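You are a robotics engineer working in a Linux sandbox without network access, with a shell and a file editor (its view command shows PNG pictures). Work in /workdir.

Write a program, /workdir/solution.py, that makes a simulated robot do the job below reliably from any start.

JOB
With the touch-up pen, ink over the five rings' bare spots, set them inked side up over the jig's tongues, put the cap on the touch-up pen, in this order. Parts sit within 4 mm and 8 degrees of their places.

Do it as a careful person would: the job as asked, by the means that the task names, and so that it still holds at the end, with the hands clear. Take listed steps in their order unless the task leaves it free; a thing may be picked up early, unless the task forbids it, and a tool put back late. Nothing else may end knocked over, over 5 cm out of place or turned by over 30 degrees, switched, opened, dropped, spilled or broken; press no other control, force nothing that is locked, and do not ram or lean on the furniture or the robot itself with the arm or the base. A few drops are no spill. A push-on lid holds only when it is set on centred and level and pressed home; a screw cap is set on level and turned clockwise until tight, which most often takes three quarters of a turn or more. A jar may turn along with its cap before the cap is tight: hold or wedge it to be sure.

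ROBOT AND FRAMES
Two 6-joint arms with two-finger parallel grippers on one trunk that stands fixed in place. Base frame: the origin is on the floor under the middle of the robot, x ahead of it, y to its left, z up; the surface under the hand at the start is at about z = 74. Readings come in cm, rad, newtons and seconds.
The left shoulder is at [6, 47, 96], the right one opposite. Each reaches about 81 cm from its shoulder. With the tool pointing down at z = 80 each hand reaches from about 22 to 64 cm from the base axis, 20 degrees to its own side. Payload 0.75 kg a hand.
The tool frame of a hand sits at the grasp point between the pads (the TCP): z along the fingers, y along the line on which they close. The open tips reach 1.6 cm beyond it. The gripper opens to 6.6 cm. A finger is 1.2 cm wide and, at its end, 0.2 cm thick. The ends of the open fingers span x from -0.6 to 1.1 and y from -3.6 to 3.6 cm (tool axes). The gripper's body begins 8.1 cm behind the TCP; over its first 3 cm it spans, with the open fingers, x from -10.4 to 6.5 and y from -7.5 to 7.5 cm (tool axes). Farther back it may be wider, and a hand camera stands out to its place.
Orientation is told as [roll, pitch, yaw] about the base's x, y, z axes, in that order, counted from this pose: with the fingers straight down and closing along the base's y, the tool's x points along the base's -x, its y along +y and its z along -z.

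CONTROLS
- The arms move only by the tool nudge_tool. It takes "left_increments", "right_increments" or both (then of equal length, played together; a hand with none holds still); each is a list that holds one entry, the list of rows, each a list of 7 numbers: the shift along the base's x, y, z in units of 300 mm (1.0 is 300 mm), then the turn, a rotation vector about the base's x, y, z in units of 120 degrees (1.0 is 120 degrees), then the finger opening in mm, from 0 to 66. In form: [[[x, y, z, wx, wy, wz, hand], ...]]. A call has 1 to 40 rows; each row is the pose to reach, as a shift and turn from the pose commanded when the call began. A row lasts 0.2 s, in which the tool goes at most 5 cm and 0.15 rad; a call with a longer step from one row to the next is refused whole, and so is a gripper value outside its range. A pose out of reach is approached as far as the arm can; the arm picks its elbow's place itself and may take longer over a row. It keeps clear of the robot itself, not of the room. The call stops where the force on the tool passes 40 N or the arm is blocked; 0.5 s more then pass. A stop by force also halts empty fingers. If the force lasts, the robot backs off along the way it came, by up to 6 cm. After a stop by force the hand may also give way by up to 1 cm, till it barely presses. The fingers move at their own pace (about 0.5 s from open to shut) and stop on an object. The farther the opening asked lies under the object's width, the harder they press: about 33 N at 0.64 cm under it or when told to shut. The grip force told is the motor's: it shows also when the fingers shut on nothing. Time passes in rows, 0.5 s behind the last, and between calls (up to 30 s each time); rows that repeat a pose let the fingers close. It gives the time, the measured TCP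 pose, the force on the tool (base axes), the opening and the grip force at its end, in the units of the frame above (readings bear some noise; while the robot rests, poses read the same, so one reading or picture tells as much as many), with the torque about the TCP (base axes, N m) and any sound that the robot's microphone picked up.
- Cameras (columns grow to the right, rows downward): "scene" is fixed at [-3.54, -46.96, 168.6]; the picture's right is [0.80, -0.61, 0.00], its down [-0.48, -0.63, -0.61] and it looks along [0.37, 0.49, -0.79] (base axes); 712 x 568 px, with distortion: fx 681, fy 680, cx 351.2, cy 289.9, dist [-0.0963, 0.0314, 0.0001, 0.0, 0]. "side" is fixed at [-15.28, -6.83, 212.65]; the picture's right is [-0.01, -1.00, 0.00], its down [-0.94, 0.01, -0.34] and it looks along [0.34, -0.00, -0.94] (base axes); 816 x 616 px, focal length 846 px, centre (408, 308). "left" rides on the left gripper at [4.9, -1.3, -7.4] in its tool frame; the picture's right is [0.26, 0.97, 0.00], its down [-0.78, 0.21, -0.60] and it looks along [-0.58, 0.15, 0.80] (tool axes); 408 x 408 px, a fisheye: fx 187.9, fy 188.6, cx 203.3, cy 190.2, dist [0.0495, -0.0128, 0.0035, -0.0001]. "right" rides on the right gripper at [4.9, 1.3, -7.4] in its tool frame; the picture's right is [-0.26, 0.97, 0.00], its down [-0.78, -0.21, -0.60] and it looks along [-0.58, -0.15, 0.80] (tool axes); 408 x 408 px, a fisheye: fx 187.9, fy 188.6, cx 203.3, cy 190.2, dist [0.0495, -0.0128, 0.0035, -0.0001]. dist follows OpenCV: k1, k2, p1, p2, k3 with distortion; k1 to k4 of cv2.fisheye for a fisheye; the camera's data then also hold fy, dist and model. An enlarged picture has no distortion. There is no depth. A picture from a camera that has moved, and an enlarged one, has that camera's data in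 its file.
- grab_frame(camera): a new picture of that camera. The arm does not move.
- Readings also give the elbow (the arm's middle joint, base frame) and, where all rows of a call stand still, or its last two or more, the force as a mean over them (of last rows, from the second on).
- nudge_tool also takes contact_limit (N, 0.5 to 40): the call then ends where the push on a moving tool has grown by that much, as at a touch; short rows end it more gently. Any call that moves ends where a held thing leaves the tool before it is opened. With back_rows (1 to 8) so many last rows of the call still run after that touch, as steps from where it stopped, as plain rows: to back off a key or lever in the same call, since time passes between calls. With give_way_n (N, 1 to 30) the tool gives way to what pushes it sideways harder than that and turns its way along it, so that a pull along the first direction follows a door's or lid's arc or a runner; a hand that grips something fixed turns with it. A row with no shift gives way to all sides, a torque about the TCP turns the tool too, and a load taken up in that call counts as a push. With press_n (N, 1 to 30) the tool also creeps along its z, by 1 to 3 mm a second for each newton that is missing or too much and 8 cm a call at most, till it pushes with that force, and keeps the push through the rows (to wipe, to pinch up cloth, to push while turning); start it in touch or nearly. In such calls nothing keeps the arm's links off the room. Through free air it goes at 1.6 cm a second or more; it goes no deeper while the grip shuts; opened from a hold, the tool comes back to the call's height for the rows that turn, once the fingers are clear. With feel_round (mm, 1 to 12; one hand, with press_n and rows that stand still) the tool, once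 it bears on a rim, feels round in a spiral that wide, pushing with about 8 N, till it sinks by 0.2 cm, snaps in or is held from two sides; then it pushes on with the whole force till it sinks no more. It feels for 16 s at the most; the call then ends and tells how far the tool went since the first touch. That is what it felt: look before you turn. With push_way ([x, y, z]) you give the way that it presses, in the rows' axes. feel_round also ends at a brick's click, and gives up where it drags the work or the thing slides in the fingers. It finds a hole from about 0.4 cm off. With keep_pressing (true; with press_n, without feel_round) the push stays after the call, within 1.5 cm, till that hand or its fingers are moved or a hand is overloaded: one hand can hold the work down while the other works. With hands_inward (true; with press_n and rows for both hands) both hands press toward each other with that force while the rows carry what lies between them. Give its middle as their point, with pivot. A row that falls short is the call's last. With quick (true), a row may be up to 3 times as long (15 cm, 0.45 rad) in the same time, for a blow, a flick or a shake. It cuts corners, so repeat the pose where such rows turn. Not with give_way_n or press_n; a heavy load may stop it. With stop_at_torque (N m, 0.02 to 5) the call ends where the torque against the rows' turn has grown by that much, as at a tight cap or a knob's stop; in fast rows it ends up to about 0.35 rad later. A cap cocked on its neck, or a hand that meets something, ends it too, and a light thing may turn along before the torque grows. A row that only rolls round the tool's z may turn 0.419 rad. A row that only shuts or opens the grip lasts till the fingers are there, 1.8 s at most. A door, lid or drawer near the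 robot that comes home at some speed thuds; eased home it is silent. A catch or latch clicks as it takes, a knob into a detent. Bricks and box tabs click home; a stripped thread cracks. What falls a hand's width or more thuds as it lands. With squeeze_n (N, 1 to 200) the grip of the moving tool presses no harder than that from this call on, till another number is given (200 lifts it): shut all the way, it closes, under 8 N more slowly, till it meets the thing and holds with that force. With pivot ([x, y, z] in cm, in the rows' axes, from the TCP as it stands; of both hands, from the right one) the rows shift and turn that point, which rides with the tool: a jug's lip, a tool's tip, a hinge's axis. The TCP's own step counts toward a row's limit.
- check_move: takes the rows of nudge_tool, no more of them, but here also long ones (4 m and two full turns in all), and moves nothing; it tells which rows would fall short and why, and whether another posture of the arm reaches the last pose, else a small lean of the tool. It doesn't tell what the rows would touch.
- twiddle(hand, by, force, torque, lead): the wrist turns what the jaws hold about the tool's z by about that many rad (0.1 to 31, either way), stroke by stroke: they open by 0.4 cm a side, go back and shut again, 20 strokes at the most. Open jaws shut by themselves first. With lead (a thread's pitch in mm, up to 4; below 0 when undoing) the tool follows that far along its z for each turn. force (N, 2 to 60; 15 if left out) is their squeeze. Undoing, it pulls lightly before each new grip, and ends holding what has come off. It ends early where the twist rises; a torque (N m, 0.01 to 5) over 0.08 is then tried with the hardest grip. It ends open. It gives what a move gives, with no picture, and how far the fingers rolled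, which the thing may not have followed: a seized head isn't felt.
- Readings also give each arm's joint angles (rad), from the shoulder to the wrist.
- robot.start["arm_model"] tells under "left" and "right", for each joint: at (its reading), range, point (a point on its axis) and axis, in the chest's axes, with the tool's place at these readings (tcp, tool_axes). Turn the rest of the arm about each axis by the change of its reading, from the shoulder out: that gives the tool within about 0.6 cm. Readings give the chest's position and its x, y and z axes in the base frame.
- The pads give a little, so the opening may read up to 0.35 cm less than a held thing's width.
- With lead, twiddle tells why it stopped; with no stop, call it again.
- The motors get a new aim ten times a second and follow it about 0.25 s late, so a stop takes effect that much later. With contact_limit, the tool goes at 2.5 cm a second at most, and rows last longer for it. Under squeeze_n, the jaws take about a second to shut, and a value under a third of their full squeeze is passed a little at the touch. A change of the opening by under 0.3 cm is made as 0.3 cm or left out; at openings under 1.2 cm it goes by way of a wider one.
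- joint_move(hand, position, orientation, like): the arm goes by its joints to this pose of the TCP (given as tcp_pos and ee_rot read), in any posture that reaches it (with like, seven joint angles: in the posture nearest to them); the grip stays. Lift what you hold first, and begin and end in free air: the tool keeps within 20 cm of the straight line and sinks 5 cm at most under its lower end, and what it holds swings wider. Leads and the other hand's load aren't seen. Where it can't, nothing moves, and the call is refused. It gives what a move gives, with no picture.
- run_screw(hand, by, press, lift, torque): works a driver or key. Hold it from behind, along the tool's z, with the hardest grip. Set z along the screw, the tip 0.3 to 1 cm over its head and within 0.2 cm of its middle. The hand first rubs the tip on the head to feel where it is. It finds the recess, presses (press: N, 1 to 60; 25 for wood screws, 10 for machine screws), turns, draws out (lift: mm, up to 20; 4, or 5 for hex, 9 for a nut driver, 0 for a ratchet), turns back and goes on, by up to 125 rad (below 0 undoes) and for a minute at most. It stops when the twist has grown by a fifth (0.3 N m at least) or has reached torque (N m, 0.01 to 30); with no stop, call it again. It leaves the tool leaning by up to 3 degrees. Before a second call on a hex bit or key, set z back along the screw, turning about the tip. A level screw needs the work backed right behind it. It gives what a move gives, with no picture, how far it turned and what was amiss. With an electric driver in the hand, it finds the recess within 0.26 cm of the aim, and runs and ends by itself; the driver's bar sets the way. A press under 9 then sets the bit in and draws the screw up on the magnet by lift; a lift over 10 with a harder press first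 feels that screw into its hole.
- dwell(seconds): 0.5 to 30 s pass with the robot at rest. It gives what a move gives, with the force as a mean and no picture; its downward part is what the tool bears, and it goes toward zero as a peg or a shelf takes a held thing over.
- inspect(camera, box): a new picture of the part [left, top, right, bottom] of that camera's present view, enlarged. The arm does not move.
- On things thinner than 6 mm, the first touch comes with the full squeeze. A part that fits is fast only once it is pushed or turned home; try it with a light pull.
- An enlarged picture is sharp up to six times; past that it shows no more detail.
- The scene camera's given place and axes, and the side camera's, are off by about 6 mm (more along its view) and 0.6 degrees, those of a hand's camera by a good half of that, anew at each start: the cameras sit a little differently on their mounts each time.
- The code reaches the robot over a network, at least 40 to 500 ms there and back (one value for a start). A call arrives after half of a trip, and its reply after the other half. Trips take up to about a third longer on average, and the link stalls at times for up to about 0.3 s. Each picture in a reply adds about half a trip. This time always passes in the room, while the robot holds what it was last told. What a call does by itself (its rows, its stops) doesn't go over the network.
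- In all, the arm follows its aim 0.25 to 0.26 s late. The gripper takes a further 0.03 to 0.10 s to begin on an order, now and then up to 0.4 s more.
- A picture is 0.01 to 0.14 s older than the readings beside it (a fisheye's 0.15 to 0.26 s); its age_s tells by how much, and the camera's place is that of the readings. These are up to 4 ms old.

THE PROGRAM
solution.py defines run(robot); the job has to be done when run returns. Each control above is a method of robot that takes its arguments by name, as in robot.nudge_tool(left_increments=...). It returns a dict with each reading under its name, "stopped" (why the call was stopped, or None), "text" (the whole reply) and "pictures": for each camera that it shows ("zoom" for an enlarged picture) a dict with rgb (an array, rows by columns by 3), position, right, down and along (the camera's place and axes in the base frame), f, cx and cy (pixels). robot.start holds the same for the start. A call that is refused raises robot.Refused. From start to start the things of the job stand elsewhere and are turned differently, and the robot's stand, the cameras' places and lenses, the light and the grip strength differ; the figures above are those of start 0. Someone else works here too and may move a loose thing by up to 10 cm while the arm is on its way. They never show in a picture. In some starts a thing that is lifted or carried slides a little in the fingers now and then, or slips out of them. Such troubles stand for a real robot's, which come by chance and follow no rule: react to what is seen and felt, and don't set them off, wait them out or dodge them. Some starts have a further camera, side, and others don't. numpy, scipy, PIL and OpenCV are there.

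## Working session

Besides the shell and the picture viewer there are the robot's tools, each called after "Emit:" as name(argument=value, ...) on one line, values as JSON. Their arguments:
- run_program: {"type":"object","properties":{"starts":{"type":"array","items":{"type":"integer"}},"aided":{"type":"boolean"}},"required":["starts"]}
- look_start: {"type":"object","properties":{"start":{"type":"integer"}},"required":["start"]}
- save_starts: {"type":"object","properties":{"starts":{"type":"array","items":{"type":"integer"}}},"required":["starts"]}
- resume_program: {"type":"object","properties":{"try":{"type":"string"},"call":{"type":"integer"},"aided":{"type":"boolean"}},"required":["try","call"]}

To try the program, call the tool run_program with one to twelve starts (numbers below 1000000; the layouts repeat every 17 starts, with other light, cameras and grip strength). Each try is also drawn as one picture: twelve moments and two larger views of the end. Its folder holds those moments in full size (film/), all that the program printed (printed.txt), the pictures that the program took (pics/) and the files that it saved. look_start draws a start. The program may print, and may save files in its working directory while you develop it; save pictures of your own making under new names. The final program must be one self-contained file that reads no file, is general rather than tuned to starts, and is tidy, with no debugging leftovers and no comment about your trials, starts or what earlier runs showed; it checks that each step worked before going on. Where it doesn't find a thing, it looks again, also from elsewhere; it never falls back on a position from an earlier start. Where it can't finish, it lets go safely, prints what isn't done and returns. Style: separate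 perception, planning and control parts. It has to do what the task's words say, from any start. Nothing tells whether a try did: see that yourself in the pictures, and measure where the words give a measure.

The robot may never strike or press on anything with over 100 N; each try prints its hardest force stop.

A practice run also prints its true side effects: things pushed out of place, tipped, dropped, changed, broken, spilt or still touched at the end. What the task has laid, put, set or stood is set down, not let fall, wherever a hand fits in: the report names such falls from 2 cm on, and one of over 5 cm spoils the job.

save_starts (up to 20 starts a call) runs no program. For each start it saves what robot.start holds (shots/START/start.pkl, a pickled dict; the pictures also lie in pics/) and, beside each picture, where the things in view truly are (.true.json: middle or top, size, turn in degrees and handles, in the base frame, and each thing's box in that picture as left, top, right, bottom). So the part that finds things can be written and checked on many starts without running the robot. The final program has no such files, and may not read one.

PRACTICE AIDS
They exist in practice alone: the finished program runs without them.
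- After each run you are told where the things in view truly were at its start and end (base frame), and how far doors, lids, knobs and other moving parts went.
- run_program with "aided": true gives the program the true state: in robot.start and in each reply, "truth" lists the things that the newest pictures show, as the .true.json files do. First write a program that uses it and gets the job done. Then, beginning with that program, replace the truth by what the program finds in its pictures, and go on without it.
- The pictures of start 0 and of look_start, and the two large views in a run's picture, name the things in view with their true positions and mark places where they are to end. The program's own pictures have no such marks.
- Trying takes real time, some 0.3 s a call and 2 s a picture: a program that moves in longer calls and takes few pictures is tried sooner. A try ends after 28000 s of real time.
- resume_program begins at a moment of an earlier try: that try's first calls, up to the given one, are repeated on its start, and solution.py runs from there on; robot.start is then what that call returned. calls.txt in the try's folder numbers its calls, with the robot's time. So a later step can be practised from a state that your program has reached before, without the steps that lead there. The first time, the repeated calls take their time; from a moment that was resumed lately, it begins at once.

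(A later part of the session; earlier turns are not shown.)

```bash
cd /workdir; cat src/e_job.py
```

```text
from d_control import *  # DEV


# ======================================================================================
# The job
# ======================================================================================

class Lookout:
    """Finds the things with the hand cameras and keeps the room up to date."""

    # Heading and tilt in degrees, then the camera's distance back, height and shift along the jig.
    JIG_VIEWS = ((15, 10, 14, 32, 2), (55, 20, 16, 26, 8), (-10, 20, 16, 24, 10), (10, 35, 14, 20, 6),
                 (35, 5, 8, 26, 10), (85, 12, 8, 25, 12), (-30, 10, 10, 28, 14), (45, 35, 12, 17, 0),
                 (20, 15, 10, 18, 12), (60, 25, 14, 20, -4))

    def __init__(self, room, arms):
        self.room, self.arms = room, arms
        self.views = []

    def use(self, arm):
        for other in self.arms:
            if other is not arm:
                other.park()
        return arm

    def jig_view(self, arm, middle, heading, tilt, back, height, shift):
        tool = arm.planner.overlook(middle + (0, arm.side * shift, 0), -arm.side * np.radians(heading),
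                                    np.radians(tilt), back, height)
        if tool is None:
            return None
        arm.travel(tool)
        return arm.look()

    def first_sighting(self, arm):
        """Search for the jig with an arm that is not calibrated yet."""
        middles = [(x, y, TABLE) for x in (50, 40, 60) for y in (10, 22, -2, 34, -14)]
        if self.room.jig is None:
            guesses, looks = [], [(np.array(middle), self.JIG_VIEWS[0]) for middle in middles]
        else:
            guesses, looks = [self.room.jig], [(self.room.jig[:3, 3], spec) for spec in self.JIG_VIEWS]
        for middle, spec in looks:
            view = self.jig_view(arm, middle, *spec)
            fit = Jig.detect(view, guesses) if view else Fit(None)
            if fit.score > 0.82:
                return view, fit
        raise Trouble("the jig was not found")

    def calibrate(self, arm):
        """Calibrate an arm on the jig and its own fingertips; gives the pictures taken for it."""
        for each in self.arms:
            each.anchor()
        model = self.use(arm).model
        model.reset(self.room.jig)
        view, fit = self.first_sighting(arm)
        model.learn_jig(view.q, fit.pose, fit.covariance)
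        known, self.room.jig = self.room.jig, model.jig
        views = [view]
        for spec in self.JIG_VIEWS[1:]:
            view = self.jig_view(arm, model.jig[:3, 3], *spec)
            if view is None:
                continue
            views.append(view)
            if len(model.sightings) < 4:
                fit = Jig.detect(view, [model.jig])
            else:
                fit = Jig.fit(view, model.jig, np.r_[[0.5] * 3, [0.02] * 3], (8, 4, 2.5, 2))
            if fit.score > 0.75 and fit.count > 60:
                model.learn_jig(view.q, fit.pose, fit.covariance)
            if len(model.sightings) >= 5 and not model.tips:
                self.sight_fingers(arm)
        if len(model.sightings) < 6:
            self.room.jig = known
            raise Trouble(f"the {arm.hand} camera saw too little of the jig")
        self.room.jig = model.jig
        return [view.seen_from(model.tool(view.q), model.mount) for view in views]

    @staticmethod
    def sight_fingers(arm):
        view = arm.look(apply(arm.tool, box_corners((-1, -3.8, 0), (1, 3.8, Fingers.REACH))))
        fit = Fingers.locate(view)
        if fit.score > 0.75:
            arm.model.learn_tips(Fingers.TIPS, apply(inverse(view.tool) @ fit.pose, Fingers.TIPS))

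    def sweep(self, near, half=None):
        """Pictures of the table from above, beginning near a pose; with half, of squares twice as wide."""
        places = [flat_pose(x, self.room.jig[1, 3] + y, 0) for x in (31, 45, 59) for y in range(-48, 49, 16)]
        for place in sorted([near, *filter(self.room.open_table, places)], key=lambda p: distance(p, near)):
            point = np.r_[place[:2, 3], TABLE]
            costs = [(*arm.planner.viewpoint(point, 28, 10 * arm.width, arm.load, 0.2), arm) for arm in self.arms]
            cost, tool, arm = min(costs, key=lambda entry: entry[0] + entry[2].parked)
            if tool is not None:
                self.use(arm).travel(tool)
                yield arm.look(half and point + box_corners((-half, -half, 0), (half, half, 0)))

    def close_view(self, arm, place, corners, away, slant):
        self.use(arm).travel(arm.planner.viewpoint(apply(place, corners).mean(0), away, 10 * arm.width, arm.load, slant)[1])
        return arm.look(apply(place, corners))

    def nearest_arm(self, place):
        return min(self.arms, key=lambda arm: np.linalg.norm(arm.chain.shoulder - place[:3, 3]) + 8 * arm.parked)

    def find_holder(self, views):
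        """Take the holder from the first picture that shows it, checked by a close look."""
        for view in views:
            fit = Holder.detect(view)
            if fit.score > 0.75 and self.room.open_table(fit.pose):
                view = self.close_view(self.arms[1], fit.pose, Holder.CORNERS, 26, 0.45)
                fit = Holder.detect(view)
                if fit.score > 0.75:
                    self.room.holder = flat_pose(*fit.pose[:2, 3], yaw_of(fit.pose))
                    return
        raise Trouble("the pen holder was not found")

    def rings_in(self, view):
        return [fit.pose for fit in Ring.detect(view) if self.room.open_table(fit.pose)]

    def perched_in(self, view, near):
        """The poses of rings near a place that lie on something other than the table."""
        patches = [patch for patch in Ring.dark_patches(view) if distance(patch, near) < 2.5] or [flat_pose(*near[:2, 3], 0)]
        fits = [Ring.detect_perched(view.without(*self.room.tongues_in(patch)), patch) for patch in patches]
        note('  perched',[(round(f.score,2),round(Ring.highest(f.pose)-TABLE,2),round(np.degrees(np.arccos(f.pose[2,2])))) for f in fits])  # DEV
        return [fit.pose for fit in fits if fit.score > 0.7 and fit.count > 50 and 0.8 < Ring.highest(fit.pose) - TABLE < 7]

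    def examine(self, place, others=None):
        """A close look at a ring: a Part with its bare spot, or None if no ring lies there.

        Given the hulls of the other rings, it also reckons with one that is perched.
        """
        part = None
        for slant in (0.2, 0.5):
            view = self.close_view(self.nearest_arm(place), place, 1.7 * Ring.CORNERS, 18, slant)
            perched = [] if others is None else self.perched_in(view.without(*others), place)
            for seen in perched or self.rings_in(view):
                if distance(seen, place) < 2.5:
                    part = Part(seen, Ring.spot(view, seen), perched=bool(perched))
                    if part.spot is not None:
                        return part
        return part

    def find_rings(self, views):
        """Add the rings that the pictures show until there is one for each tongue."""
        rings = self.room.rings
        for group in views:
            places = [place for view in group for place in self.rings_in(view)]
            tried = []
            for place in sorted(places, key=lambda p: p[1, 3]):
                if len(rings) < len(Jig.TONGUES) and all(distance(place, p) > 2.5 for p in tried + [r.pose for r in rings]):
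                    tried.append(place)
                    rings += filter(None, [self.examine(place)])
            if len(rings) == len(Jig.TONGUES):
                break
        gaps = [np.zeros(5) if r.spot is None else np.linalg.norm(Ring.SPOTS - r.spot[:2], axis=1) for r in rings]
        for k, tongue in zip(*linear_sum_assignment(np.reshape(gaps, (-1, 5)))):
            rings[k].tongue = tongue
        if len(rings) < len(Jig.TONGUES):
            raise Trouble("not all rings were found")

    def survey(self):
        """Calibrate each arm that is not yet, then find the holder and the rings."""
        room = self.room
        for arm in self.arms:
            if not arm.calibrated:
                self.views += self.calibrate(arm)
                arm.calibrated = True
        views, self.views = self.views, []
        right_end = room.jig @ pose((-10, -30, 0))
        if room.holder is None:
            self.find_holder(itertools.chain(views[::-1], self.sweep(right_end)))
        self.find_rings(itertools.chain([views], ([view] for view in self.sweep(right_end))))

    def find_holder_again(self, arm):
        last, self.room.holder = self.room.holder, None
        try:
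            arm.rise()
            self.find_holder(self.sweep(last))
        except Trouble:
            self.room.holder = last
            raise

    def find_pen(self, arm, near):
        """Search the table for the lying pen; close looks from two sides have to show it."""
        corners = box_corners((-1, -2.5, -2), (1, 2.5, Pen.LENGTH + 2))
        for view in self.sweep(near, 15):
            places = [fit.pose for fit in Pen.detect_lying(view) if self.room.open_table(fit.pose @ pose(8 * UP))]
            for place in places[:2]:
                for away, slant in ((24, 0.4), (20, 0.1)):
                    fits = [fit for fit in Pen.detect_lying(self.close_view(arm, place, corners, away, slant))
                            if fit.score > 0.45 and distance(fit.pose, place) < 3]
                    note('  lying pen',[(round(f.score,2),f.pose[:2,3]) for f in fits])  # DEV
                    if not fits:
                        break
                    place = fits[0].pose
                else:
                    self.room.pen_foot, self.room.pen_place = None, place
                    return
        raise Trouble("the pen was not found again")

    def judge_seat(self, ring, view):
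        """Note from a picture whether a ring rests on its seat, hangs on its tongue or is not there."""
        seat = self.room.seat(ring.tongue)
        fit = Ring.round_tongue(view, seat)
        miss = difference(fit.pose, seat)
        note('  sits %.2f %d'%(fit.score,fit.count),np.round(miss*[10,10,10,57,57,57],1))  # DEV
        ring.lost = fit.score < 0.8 or fit.count < 30 or np.linalg.norm(miss[:2]) > 0.6
        level = np.linalg.norm(miss[3:5]) < 0.06 and Ring.highest(fit.pose) < Ring.highest(seat) + 0.4
        rests = ring.inked and level and not ring.lost
        ring.seated_looks, ring.perched = rests * (ring.seated_looks + 1), not ring.lost and not rests
        if not ring.lost:
            ring.pose = seat if rests else fit.pose

    def check_seat(self, ring):
        seat = self.room.seat(ring.tongue)
        self.judge_seat(ring, self.close_view(self.nearest_arm(seat), seat, 1.6 * Ring.CORNERS, 16, 0.3))

    def find_ring_again(self, ring):
        """Search from a ring's last place outward for a ring that is not accounted for."""
        room, tried = self.room, []
        if distance(ring.pose, room.seat(ring.tongue)) < 4:
            self.check_seat(ring)
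        others = [other.pose for other in room.rings if other is not ring and not other.lost]
        hulls = [apply(other, Ring.CORNERS) for other in others]
        for view in self.sweep(ring.pose) if ring.lost else ():
            patches = [patch for patch in Ring.dark_patches(view.without(*hulls)) if room.open_table(patch) or room.on_jig(patch)]
            for place in sorted(self.rings_in(view) + patches, key=lambda p: distance(p, ring.pose)):
                if all(distance(place, p) > 2 for p in others + tried) and distance(place, room.holder) > 5:
                    tried.append(place)
                    part = self.examine(place, hulls)
                    if part and (part.spot is not None or ring.spot is not None):
                        return ring.found_as(part)
        if ring.lost:
            raise Trouble("a ring was not found again")


class PenWork:
    """Taking the pen, inking, capping and putting it back, all with one arm."""

    CAP_HOME = Holder.SOCKET - CappedPen.END

    def __init__(self, room, lookout, arm):
        self.room, self.lookout, self.arm = room, lookout, arm
        self.kind, self.grip, self.first_grip, self.heading = Pen, None, PEN_GRIP, None
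        self.capped, self.lost_at, self.nearer = False, None, 0.0
        self.presses = self.put_backs = self.searches = 0

    def hold(self, grip):
        self.grip, self.arm.load = grip, None if grip is None else pen_points(grip)

    @property
    def askew(self):
        """Whether the pen has slid or swung so far in the fingers that it should be taken anew."""
        return self.grip is not None and np.linalg.norm((self.grip - self.first_grip)[:3, 3]) > 1.2

    def check_hold(self):
        """Forget a pen that has left the fingers."""
        if self.grip is not None:
            self.arm.grip(0)
            if self.arm.width < 0.6:
                self.lost_at = self.arm.tool @ self.grip
                self.hold(None)
                if distance(self.lost_at, self.room.holder @ pose(Holder.HOLE)) < 2:
                    self.room.pen_foot = Holder.HOLE - self.kind.END

    def look(self, points=(), kinds=()):
        """An enlarged picture of some points and the pen's front; brings the grip up to date.

        The picture that it gives leaves the pen out. Given kinds, it tells which of them is held.
        """
        arm, kinds = self.arm, kinds or [self.kind]
        front = apply(arm.tool @ self.grip @ pose(self.kind.END), box_corners((-0.7, -0.7, -0.3), (0.7, 0.7, 5.0)))
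        view = seen = arm.look(np.r_[front, np.reshape(points, (-1, 3))], 3)
        fit = max((kind.track(view, self.grip) for kind in kinds), key=lambda fit: fit.score)
        if fit.score < 0.62:
            wide = arm.look(apply(arm.tool @ self.grip, box_corners((-3, -1, -3.5), (3, 1, 7))))
            for found in [kind.detect_held(wide, self.grip) for kind in kinds]:
                if found.score > fit.score:
                    fit, seen = found, wide
        note('  pen %.2f lean %.1f'%(fit.score,np.degrees(Pen.lean(fit.pose))),np.round(apply(inverse(fit.pose),(0,0,0)),2),'w',arm.width)  # DEV
        if fit.score < 0.5:
            raise Trouble("the pen is not seen in the fingers")
        self.hold(fit.pose)
        if len(kinds) > 1:
            self.kind = CappedPen if Pen.wears_cap(seen, fit.pose) else Pen
        return view.without(apply(view.tool @ self.grip, self.kind.CORNERS))

    def sight_holder(self):
        """Correct the holder's place by a picture, which it gives; Trouble if it has been moved."""
        room, arm = self.room, self.arm
        view = arm.look(apply(room.holder, 1.1 * Holder.CORNERS))
        if self.grip is not None:
            view = view.without(apply(arm.tool @ self.grip, Pen.HULL))
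        fit = max((Holder.fit(view, levelled(room.holder), slack) for slack in (0.3, 0.7, 1.4)), key=lambda fit: fit.score)
        note('  holder %.2f %d'%(fit.score,fit.count),np.round(10*difference(fit.pose,room.holder),1))  # DEV
        if fit.score < 0.6 or fit.count < 35:
< truncated lines 294-520 >
...h(self.nib, unit(miss) * min(np.linalg.norm(miss), 0.13))

    def ink(self, ring):
        """Stroke over a ring's spot until a picture shows no bare metal there."""
        arm = self.lookout.use(self.arm)
        _, tool = arm.planner.nib_on(ring.pose, self.grip)
        if tool is None:
            ring.staged, ring.awkward = False, True
            raise Trouble("the pen does not reach a ring")
        arm.travel(raised(tool, 2.5))
        self.sight_ring(ring, 0.6)
        for strokes in range(10):
            patch, area = self.bare_rest(ring)
            clean = area < 0.002 + 0.0007 * strokes + 0.002 * ring.clean_looks
            ring.clean_looks = ring.clean_looks + 1 if clean else 0
            if clean or self.askew:
                arm.line(raised(arm.tool, 2.0))
                return
            self.draw(ring, patch)
        raise Trouble("a spot stays bare")


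class RingWork:
    """Picking rings up and setting them down, with either arm."""

    def __init__(self, room, lookout):
        self.room, self.lookout = room, lookout
        self.arm = self.ring = self.grip = self.first_grip = self.place = self.taken_at = None
        self.tries = 0

    def hold(self, grip):
        self.grip, self.arm.load = grip, None if grip is None else ring_points(grip)

    def check_hold(self):
        """Forget a ring that has left the fingers."""
        if self.grip is not None:
            self.arm.grip(0)
            if self.arm.width < 2.0:
                self.forget(TABLE)
                self.ring.lost = True

    def forget(self, height):
        below = self.arm.tool @ self.grip
        self.ring.pose, self.ring.perched = flat_pose(*below[:2, 3], yaw_of(below), height), False
        self.hold(None)

    def sight_lying(self, slack, least=0.6):
        ring = self.ring
        view = self.arm.look(apply(ring.pose, 1.3 * Ring.CORNERS)).without(*self.room.tongues_in(ring.pose))
        fit = Ring.track(view, ring.pose, slack, 0.05) if ring.perched else Ring.track(view, levelled(ring.pose), slack)
        note('  lying %.2f %d'%(fit.score,fit.count),np.round(10*difference(fit.pose,ring.pose),1))  # DEV
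        if fit.score < least or fit.count < 25:
            ring.lost = True
            raise Trouble("a ring is not where it was")
        ring.pose = fit.pose

    def sight_held(self, points=(), low=False):
        """Bring the grip up to date; gives the picture, with the ring left out. A low ring may be round a tongue."""
        arm = self.arm
        view = arm.look(np.r_[apply(arm.tool @ self.grip, 1.1 * Ring.CORNERS), np.reshape(points, (-1, 3))])
        fit = Ring.track_held(view.without(*self.room.tongues_in(arm.tool @ self.grip) * low), self.grip)
        note('  held %.2f %d'%(fit.score,fit.count),np.round(difference(fit.pose,view.tool @ self.grip)*[10,10,10,57,57,57],1),arm.width)  # DEV
        if fit.score < 0.6 or fit.count < 20:
            raise Trouble("the ring is not seen in the fingers")
        self.hold(inverse(view.tool) @ fit.pose)
        return view.without(apply(fit.pose, 1.08 * Ring.CORNERS))

    def pick(self, arm, ring, number, place):
        """Take a ring by two opposite sides, in order to bring it to a place or else to its tongue."""
        self.arm, self.ring, self.place, self.tries = self.lookout.use(arm), ring, place, 0
        _, grip, arm.opening = Planner.GRIPS[number]
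        ring.failed_grips.append(number)
        arm.travel(ring.pose @ pose(3.0 * UP) @ inverse(grip))
        self.sight_lying(0.5)
        arm.line(ring.pose @ pose(1.1 * UP) @ inverse(grip))
        self.sight_lying(0.3, 0.5)
        arm.pinch(ring.pose @ inverse(grip), np.ptp(apply(grip, Ring.CORNERS)[:, 1]))
        self.hold(grip)
        self.taken_at, self.first_grip = place @ inverse(grip) if ring.perched else arm.tool, grip
        arm.line(raised(arm.tool, 2.0), 0.9)
        self.sight_held()

    def deliver(self):
        self.tries += 1
        if self.tries > 3 or np.linalg.norm(difference(self.grip, self.first_grip)[3:]) > 0.3:
            self.give_back()
        elif self.place is None:
            self.seat()
        else:
            self.set_down()

    def give_back(self):
        """Lay the held ring down by touch alone: where it was taken, unless it was perched."""
        self.arm.travel(raised(self.taken_at, 4.0))
        self.arm.lower(Fingers.TIPS, apply(self.taken_at, Fingers.TIPS), 2.0, 0.2)
        self.ring.lost = True
        self.let_go(TABLE)

    def set_down(self):
        """Lay the held ring on the table."""
        arm, ring, place = self.arm, self.ring, self.place
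        arm.travel(raised(place @ inverse(self.grip), 2.5))
        self.sight_held()
        arm.line(raised(place @ inverse(self.grip), 0.6))
        if not arm.lower(self.grip[:3, 3], place[:3, 3] - 0.8 * UP, 2.0, 0.15):
            self.tries = np.inf
            raise Trouble("the table was not felt under a ring")
        self.let_go(TABLE)
        self.sight_lying(0.5)
        ring.staged, ring.awkward, ring.failed_grips = True, False, []

    def let_go(self, height):
        arm = self.arm
        arm.ease()
        self.forget(height)
        arm.grip(10 * arm.width + 12)
        arm.line(raised(arm.tool, 3.5), 0.9)

    def sight_seat(self):
        """The ring's seat and how the ring is held, from one picture."""
        room, tongue = self.room, self.ring.tongue
        view = self.sight_held(apply(room.jig, Jig.TONGUES[tongue] + box_corners((-4, -9, 0), (4, 9, 3))))
        fit = Jig.fit(view, room.jig, (0.2, 0.2, 0.1, 0.004, 0.004, 0.004), (8, 4, 2.5, 2))
        seat = fit.pose @ inverse(room.jig) @ room.seat(tongue)
        note('  seat %.2f %d'%(fit.score,fit.count),np.round(10*difference(seat,room.seat(tongue)),1))  # DEV
        return seat if fit.score > 0.55 else room.seat(tongue)

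    def seat(self):
        """Lower the held ring over its tongue till it rests on the posts."""
        arm, ring = self.arm, self.ring
        seat = self.room.seat(ring.tongue)
        _, tool = arm.planner.ring_at(seat, self.grip, 10 * arm.width, JIG_PARTS, SEAT_LEANS)
        arm.travel(tool if tool is None else raised(tool, 3.6))
        leaning = inverse(seat) @ tool @ self.grip
        over = Jig.TOP[2] - Jig.REST + 2 * np.linalg.norm(leaning[:2, 2])
        seat = self.sight_seat()
        arm.settle(raised(seat @ leaning @ inverse(self.grip), over + 1.6), 0.25, self.grip[:3, 3], 0.7, 0.03, 4)
        arm.lower(self.grip[:3, 3], seat[:3, 3] + (over + 0.5) * UP, 8.0, 0.3, True)
        seat = self.sight_seat()
        arm.settle(raised(seat @ leaning @ inverse(self.grip), over + 0.3), 0.08, self.grip[:3, 3], 0.25, 0.02)
        arm.lower(self.grip[:3, 3], seat[:3, 3] - 0.6 * UP, 3.0, 0.15)
        self.sight_held(low=True)
        miss = difference(arm.tool @ self.grip, seat)
        note('  down',np.round(miss*[10,10,10,57,57,57],1),arm.force)  # DEV
        short, tilt = miss[2] - 2 * np.linalg.norm(leaning[:2, 2]), np.linalg.norm(miss[3:5])
        if (short > (0.4 if self.tries == 1 else Jig.SHOULDER[2] - Jig.REST + 0.1)
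                or np.linalg.norm(miss[:2]) > 0.45 or tilt > 0.3):
            raise Trouble("a ring did not go down over its tongue")
        ring.lost = True
        self.let_go(seat[2, 3])
        self.lookout.judge_seat(ring, arm.look(apply(seat, 1.5 * Ring.CORNERS)))
        if not ring.seated_looks:
            raise Trouble("a ring does not rest on its seat")

    def poke(self, ring, point, height, pull=0.0):
        """Lower the shut fingertips on a point of a perched ring to a height, and pull them to the front."""
        self.ring, ring.pokes = ring, ring.pokes + 1
        step = -self.room.jig[:3, 0]
        goal = np.r_[apply(ring.pose, point)[:2], height]
        costs = [(*arm.planner.tips_on(goal, pull * step), arm) for arm in self.lookout.arms]
        _, tool, arm = min(costs, key=lambda entry: entry[0])
        self.arm, arm.opening = self.lookout.use(arm), 44.0
        arm.travel(tool if tool is None else raised(tool, 4.5))
        self.sight_lying(0.4)
        ring.lost, goal[:2] = True, apply(ring.pose, point)[:2]
        arm.grip(0)
        over = np.r_[goal[:2], Ring.highest(ring.pose) + 0.6]
        arm.settle(shifted(tool, over - apply(tool, Fingers.TIPS)), 0.1, Fingers.TIPS, 0.3, 0.1)
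        if arm.lower(Fingers.TIPS, goal, 5.0, 0.15):
            arm.ease()
        tool = arm.tool
        for gone in np.arange(1.0, pull + 1):
            arm.line(shifted(tool, gone * step), 0.6)
            if np.linalg.norm(arm.force) > 15:
                break
        arm.rise()
        arm.grip(44)


class Job:
    """Does whichever step the state of things asks for, and tries again after trouble."""

    MOST_STEPS, MOST_TROUBLES, MOST_IN_A_ROW, MOST_WITH_A_RING = 200, 45, 12, 10

    def __init__(self, robot):
        self.room = Room()
        self.arms = [Arm(robot, hand, self.room) for hand in HANDS]
        self.lookout = Lookout(self.room, self.arms)
        self.pen = PenWork(self.room, self.lookout, self.arms[1])
        self.hands = RingWork(self.room, self.lookout)

    def fetch(self, ring, pen_planner=None):
        """Pick a ring up for its next stage: its tongue, or a better place on the table."""
        plan = plan_carry(self.room, [arm.planner for arm in self.arms], ring, pen_planner)
        if plan is None:
            ring.lost = True
            raise Trouble("a ring is out of reach")
        planner, number, place = plan
        note('  plan',ring.tongue,planner is self.arms[0].planner and 'left' or 'right',number,None if place is None else place[:2,3])  # DEV
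        self.hands.pick(next(arm for arm in self.arms if arm.planner is planner), ring, number, place)

    def take_down(self, ring):
        """Press a ring that hangs on its tongue home. Else carry it to the table, or first pull it free."""
        seat = self.room.seat(ring.tongue)
        if ring.inked and ring.pokes < 3 and distance(ring.pose, seat) < 0.6:
            return self.hands.poke(ring, tamping_point(ring), seat[2, 3] + Ring.THICK + 0.15)
        if ring.pokes > 8:
            ring.troubles = self.MOST_WITH_A_RING
        elif min(arm.planner.taking_costs(ring).min() for arm in self.arms) < 3 * DETOUR:
            self.fetch(ring, None if ring.inked else self.pen.arm.planner)
        else:
            height = max(ring.pose[2, 3] - 0.7, TABLE + Jig.HEIGHT + 0.4)
            self.hands.poke(ring, np.zeros(3), height, max(apply(inverse(seat), ring.pose[:3, 3])[0] + 5, 3))

    def stage(self, ring):
        """See to it that a ring lies where the pen reaches it."""
        pen = self.pen
        if not ring.awkward and pen.arm.planner.inking_cost(ring.pose) <= DETOUR + 1:
            ring.staged = True
        elif pen.grip is not None:
            pen.put_back()
        else:
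            self.fetch(ring, pen.arm.planner)

    def next_step(self):
        """The next step and what it works on; empty when the job is done."""
        room, pen = self.room, self.pen
        if len(room.rings) < len(Jig.TONGUES):
            return self.lookout.survey,
        if self.hands.grip is not None:
            return self.hands.deliver,
        if pen.lost_at is not None:
            return pen.find_again,
        if room.pen_place is not None:
            return pen.take_up,
        if pen.askew and pen.kind is Pen:
            return pen.put_back,
        rings = sorted((ring for ring in room.rings if ring.troubles < self.MOST_WITH_A_RING), key=lambda ring: ring.troubles)
        for ring in rings:
            if ring.lost or ring.spot is None:
                ring.lost = True
                return self.lookout.find_ring_again, ring
        for ring in rings:
            if ring.perched:
                return (self.take_down, ring) if pen.grip is None else (pen.put_back,)
        bare = sorted((ring for ring in rings if not ring.inked), key=lambda ring: ring.clean_looks)
        for ring in bare:
            if not ring.staged:
                return self.stage, ring
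        if bare:
            return (pen.take_to_ink,) if pen.grip is None else (pen.ink, bare[0])
        for ring in sorted(rings, key=lambda ring: ring.seated_looks):
            if not ring.seated:
                work = self.lookout.check_seat if ring.seated_looks else self.fetch
                return (work, ring) if pen.grip is None else (pen.put_back,)
        if not pen.capped:
            return (pen.take_to_cap,) if pen.grip is None else (pen.cap,)
        return () if pen.grip is None else (pen.put_back,)

    def recover(self):
        """Find out what the hands still hold and bring them into free air."""
        self.hands.check_hold()
        self.pen.check_hold()
        for arm in self.arms:
            if not arm.parked:
                arm.rise()
                arm.anchor()

    def work(self):
        troubles = in_a_row = 0
        for _ in range(self.MOST_STEPS):
            step = ()
            try:
                if in_a_row:
                    self.recover()
                step = self.next_step()
                if not step or troubles > self.MOST_TROUBLES or in_a_row > self.MOST_IN_A_ROW:
                    return
                self.log(step)  # DEV
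                step[0](*step[1:])
                in_a_row = 0
            except Trouble as trouble:
                print(f"Trying again: {trouble}.")
                note('TROUBLE',trouble,[f.name for f in __import__('traceback').extract_tb(trouble.__traceback__)][1:])  # DEV
                troubles, in_a_row = troubles + 1, in_a_row + 1
                for ring in step[1:]:
                    ring.troubles += 1

    def finish(self):
        """Empty the hands, park the arms and tell what is left undone."""
        pen, rings = self.pen, self.room.rings
        for release in (pen.put_back, pen.put_back, pen.give_up, pen.give_up):
            try:
                self.recover()
                if self.hands.grip is not None:
                    self.hands.give_back()
                if pen.grip is not None:
                    release()
                for arm in self.arms:
                    arm.park()
                break
            except Trouble as trouble:
                print(f"While clearing up: {trouble}.")
        count = len(Jig.TONGUES)
        checks = {f"{count - sum(ring.inked for ring in rings)} rings not inked": sum(ring.inked for ring in rings) == count,
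                  f"{count - sum(ring.seated for ring in rings)} rings not on the jig": sum(ring.seated for ring in rings) == count,
                  "the pen not capped": pen.capped, "the pen not in its holder": self.room.pen_foot is not None and pen.lost_at is None}
        undone = [text for text, done in checks.items() if not done]
        print("Not done: " + ", ".join(undone) + "." if undone else "Done.")


def run(robot):
    job = Job(robot)
    try:
        job.work()
    finally:
        job.finish()
```

```bash
cd /workdir; sed -n 290,525p src/e_job.py
```

```text
            view = view.without(apply(arm.tool @ self.grip, Pen.HULL))
        fit = max((Holder.fit(view, levelled(room.holder), slack) for slack in (0.3, 0.7, 1.4)), key=lambda fit: fit.score)
        note('  holder %.2f %d'%(fit.score,fit.count),np.round(10*difference(fit.pose,room.holder),1))  # DEV
        if fit.score < 0.6 or fit.count < 35:
            self.lookout.find_holder_again(arm)
            raise Trouble("the pen holder had moved")
        room.holder = fit.pose
        return view

    def upright(self, point, grip=None):
        """The tool pose that stands the nib's end on a point of the holder's frame."""
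        holder = self.room.holder
        grip = self.drawn_near(self.kind.NEARER) if grip is None else grip
        return pen_pose(apply(holder, point), grip, yaw_of(holder) + self.heading)

    def drawn_near(self, length):
        """The grip, with the pen's front moved along the camera's line of sight."""
        return shifted(self.grip, length * unit(self.arm.model.mount[:3, 3] - self.grip[:3, 3]))

    def plan_heading(self, grip, feet, liked=None):
        _, self.heading = self.arm.planner.pen_heading(grip, feet, liked)
        if self.heading is None:
            raise Trouble("the pen holder is out of reach")

    def take(self, leans, feet):
        """Draw the pen out of the holder, with the fingers at one of these slants to it."""
        arm, room, foot = self.lookout.use(self.arm), self.room, self.room.pen_foot
        feet = [foot, *feet]
        grips = [Pen.in_fingers(np.radians(lean), PEN_SLIDE, 0.15 * (lean > 25)) for lean in leans]
        grip = min(grips, key=lambda g: arm.planner.pen_heading(g, feet)[0] + 8 * abs(Pen.lean(g) - Pen.lean(grips[0])))
        self.plan_heading(grip, feet)
        arm.opening = 44.0
        arm.travel(self.upright(foot, grip) @ pose((0, 0, -8)))
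        self.sight_holder()
        arm.line(self.upright(foot, grip) @ pose((0, 0, -0.5)))
        self.sight_holder()
        arm.settle(self.upright(foot, grip), 0.1, height=0.25, twist=0.05)
        arm.grip(0, 5)
        if not 0.7 < arm.width < 1.6:
            self.lost_at = room.holder
            self.let_go()
            raise Trouble("the fingers did not get the pen")
        room.pen_foot, self.first_grip, self.nearer, self.put_backs = None, grip, 0.0, 0
        self.hold(grip)
        arm.line(raised(arm.tool, 8.0), 0.9)
        self.look(kinds=[Pen, CappedPen] if foot[0] < 0 else ())

    def take_to_ink(self):
        self.take((30,), [Holder.HOLE])

    def take_to_cap(self):
        self.take((12, 20, 30), [Holder.HOLE, self.CAP_HOME])

    def let_go(self):
        self.arm.grip(44)
        self.hold(None)
        self.arm.line(self.arm.tool @ pose((0, 0, -8)))

    @property
    def end(self):
        return apply(self.grip, self.kind.END)

    def aim_at(self, mouth):
        """Bring the pen's lower end just over a point of the holder's frame."""
        arm = self.lookout.use(self.arm)
        mouth = mouth - self.kind.END
        arm.travel(self.upright(mouth + 2.0 * UP))
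        for height in (0.8, 0.4):
            self.look()
            self.sight_holder()
            arm.line(self.upright(mouth + height * UP))
        arm.settle(self.upright(mouth + 0.3 * UP), 0.08, self.end, 0.2, 0.03)

    def put_back(self):
        """Stand the pen in its hole. A capped one keeps its heading, so that the cap's clip finds its
        slot; if that does not help, it goes into the cap's socket."""
        room = self.room
        self.put_backs += 1
        well, rim = (Holder.SOCKET, Holder.LOW) if self.capped and self.put_backs > 2 else (Holder.HOLE, Holder.HIGH)
        foot = well - self.kind.END
        if self.heading is None:
            self.plan_heading(self.grip, [foot + UP])
        tips = apply(inverse(room.holder) @ self.upright(foot), finger_points(4.4))[:, 2].min()
        short = max(rim + 0.5 - tips, 0) * UP
        note('  put_back foot',foot,short)  # DEV
        if self.kind is Pen:
            self.plan_heading(self.grip, [foot + short], self.heading)
        self.aim_at(np.r_[well[:2], rim])
        slack = min(1.2, (rim - well[2]) / 3)
        if not self.arm.insert(self.upright(foot + short), apply(self.grip, self.kind.WIDEST), slack):
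            raise Trouble("the pen did not go into its hole")
        room.pen_foot, self.lost_at = foot, room.holder
        self.let_go()
        if not Holder.holds(self.sight_holder(), room.holder, foot):
            raise Trouble("the pen does not stand in its holder")
        self.lost_at = None

    def cap(self):
        """Push the pen into the cap, which stands open end up in its socket, till it snaps home."""
        arm = self.arm
        if self.kind is Pen:
            self.plan_heading(self.grip, [Holder.HOLE, self.CAP_HOME], self.heading)
        self.aim_at(Holder.SOCKET + (Holder.CAP_LENGTH if self.kind is Pen else Holder.LOW - Holder.SOCKET[2]) * UP)
        arm.heard = ""
        if not arm.insert(self.upright(self.CAP_HOME), self.end, 0.6):
            raise Trouble("the pen did not go into its cap")
        tool = arm.tool
        arm.press(24)
        self.presses += 1
        if "snap" in arm.heard:
            self.kind, self.capped = CappedPen, True
        arm.line(raised(tool, 7.0), 0.9)
        self.look(kinds=[Pen, CappedPen])
        self.capped = self.kind is CappedPen and (self.capped or self.presses > 1)
        if not self.capped:
            raise Trouble("the cap did not snap home")

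    def find_again(self):
        """Find a pen that has left the fingers: standing in the holder, or lying on the table."""
        room = self.room
        self.arm.opening, room.pen_place = 44.0, None
        self.searches += 1
        if self.searches % 2 and distance(self.lost_at, room.holder) < 8:
            self.lookout.close_view(self.arm, room.holder, Holder.CORNERS, 30, 0.5)
            view = self.sight_holder()
            feet = [foot for foot in (Holder.HOLE - self.kind.END, self.CAP_HOME) if Holder.holds(view, room.holder, foot)]
            room.pen_foot = feet[0] if feet else None
            if feet:
                self.lost_at = None
                return
        if not self.capped:
            self.lookout.find_pen(self.arm, self.lost_at)
        self.lost_at = None

    def take_up(self):
        """Take the pen off the table, to put it back or first to lay it where it is better reached."""
        arm, room = self.lookout.use(self.arm), self.room
        self.lost_at, plan = room.pen_place, plan_rescue(room, arm.planner)
        if plan is None:
            raise Trouble("the pen lies out of reach")
        grip, place = plan
        note('  rescue',np.degrees(Pen.lean(grip)),apply(inverse(grip),(0,0,0)),None if place is None else place[:3,2:].T)  # DEV
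        arm.opening = 30.0
        arm.travel(raised(room.pen_place @ inverse(grip), 3.0))
        arm.line(raised(room.pen_place @ inverse(grip), 1.6))
        arm.pinch(room.pen_place @ inverse(grip), 2 * Pen.RADIUS - 0.1)
        room.pen_place = self.lost_at = self.heading = None
        self.first_grip, self.put_backs = PEN_GRIP, 0
        self.hold(grip)
        arm.line(raised(arm.tool, 2.5), 0.9)
        if place is not None:
            self.lay_down(place)

    def lay_down(self, place):
        arm = self.arm
        tool = place @ inverse(self.grip)
        arm.travel(raised(tool, 2.5))
        arm.line(raised(tool, 0.8))
        arm.lower(Fingers.TIPS, apply(tool, Fingers.TIPS) - 0.6 * UP, 2.0, 0.15)
        arm.ease()
        self.lost_at = place
        arm.grip(22)
        self.hold(None)
        arm.line(raised(arm.tool, 3.5), 0.9)

    def give_up(self):
        """Lay the held pen on the table, as flat as its grip allows."""
        for slope in np.radians([0, 15, 30, 45, 60]):
            for place in pen_places(self.room, self.arm.tool, slope):
                if self.arm.planner.pen_at(place, self.grip, True) < DETOUR:
                    return self.lay_down(place)

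    @property
    def nib(self):
        """The nib's middle in the tool frame; the touches tell how much nearer it is than it looks."""
        return apply(self.drawn_near(self.nearer), Pen.NIB)

    def nib_to(self, point):
        """The present tool pose, shifted so that the nib's end is at a point."""
        return shifted(self.arm.tool, point + Pen.BALL * UP - apply(self.arm.tool, self.nib))

    def sight_ring(self, ring, slack=0.4):
        """Correct a ring's place by a picture, which it gives; Trouble if the ring is not there."""
        view = self.look(apply(ring.pose, 1.1 * Ring.CORNERS))
        fit = Ring.track(view, levelled(ring.pose), slack)
        if fit.score < 0.8:
            fit = Ring.track(view, levelled(ring.pose), slack, 0.1)
        if fit.score < 0.7 or fit.count < 30:
            ring.lost = True
            raise Trouble("a ring is not where it was")
        ring.pose = fit.pose
        return view

    def nib_over(self, ring):
        """The nib's height over a ring's top."""
        return apply(inverse(ring.pose) @ self.arm.tool, self.nib)[2] - Ring.THICK - Pen.BALL

    def bare_rest(self, ring):
        """Lift the nib off a ring and give the points of its spot that are still bare, and their area."""
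        arm = self.arm
        if self.nib_over(ring) < 0.5:
            arm.line(raised(arm.tool, 0.8))
        for ahead in (0.5, 1.0, 1.6):
            outward = unit(-arm.tool[:3, 0] * (1, 1, 0))
            arm.line(self.nib_to(apply(ring.pose, ring.spot) + 1.5 * UP + ahead * outward))
            view = self.sight_ring(ring)
            if view.shows(apply(ring.pose, ring.spot + box_corners((-0.25, -0.25, 0), (0.25, 0.25, 0)))).all():
                self.trace(view, ring, Ring.still_bare(view, ring.pose, ring.spot)[1])  # DEV
                return Ring.still_bare(view, ring.pose, ring.spot)
        raise Trouble("the pen hides the bare spot")

    def draw(self, ring, patch):
        """One light stroke over a bare patch, given in the ring's frame."""
        arm = self.arm
        start, end = stroke_over(patch, ring.pose[:3, :3].T @ arm.tool[:3, 2])
        arm.line(self.nib_to(apply(ring.pose, start) + 0.7 * UP))
        self.sight_ring(ring)
        arm.settle(self.nib_to(apply(ring.pose, start) + 0.4 * UP), 0.1, self.nib, 0.2, np.inf, 6)
        for firm in (1.5, 1.5, 2.5):
            arm.lower(self.nib, apply(ring.pose, start) + (Pen.BALL - 0.3) * UP, firm, 0.08)
            self.sight_ring(ring)
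            note('   touch',np.round(10*(apply(arm.tool,self.nib)-Pen.BALL*UP-apply(ring.pose,start)),1),'F',arm.force[2],'nearer %.2f'%self.nearer)  # DEV
            if self.nib_over(ring) < 0.16:
                break
        self.nearer = np.clip(self.nearer - 0.8 * self.nib_over(ring), -0.4, 0.4)
        heavy = arm.force[2] + 3.5
        for _ in range(5):
            miss = (apply(ring.pose, end) - apply(arm.tool, self.nib)) * (1, 1, 0)
            if np.linalg.norm(miss) < 0.06 or arm.force[2] > heavy:
                break
            arm.inch(self.nib, unit(miss) * min(np.linalg.norm(miss), 0.13))

    def ink(self, ring):
        """Stroke over a ring's spot until a picture shows no bare metal there."""
        arm = self.lookout.use(self.arm)
        _, tool = arm.planner.nib_on(ring.pose, self.grip)
```

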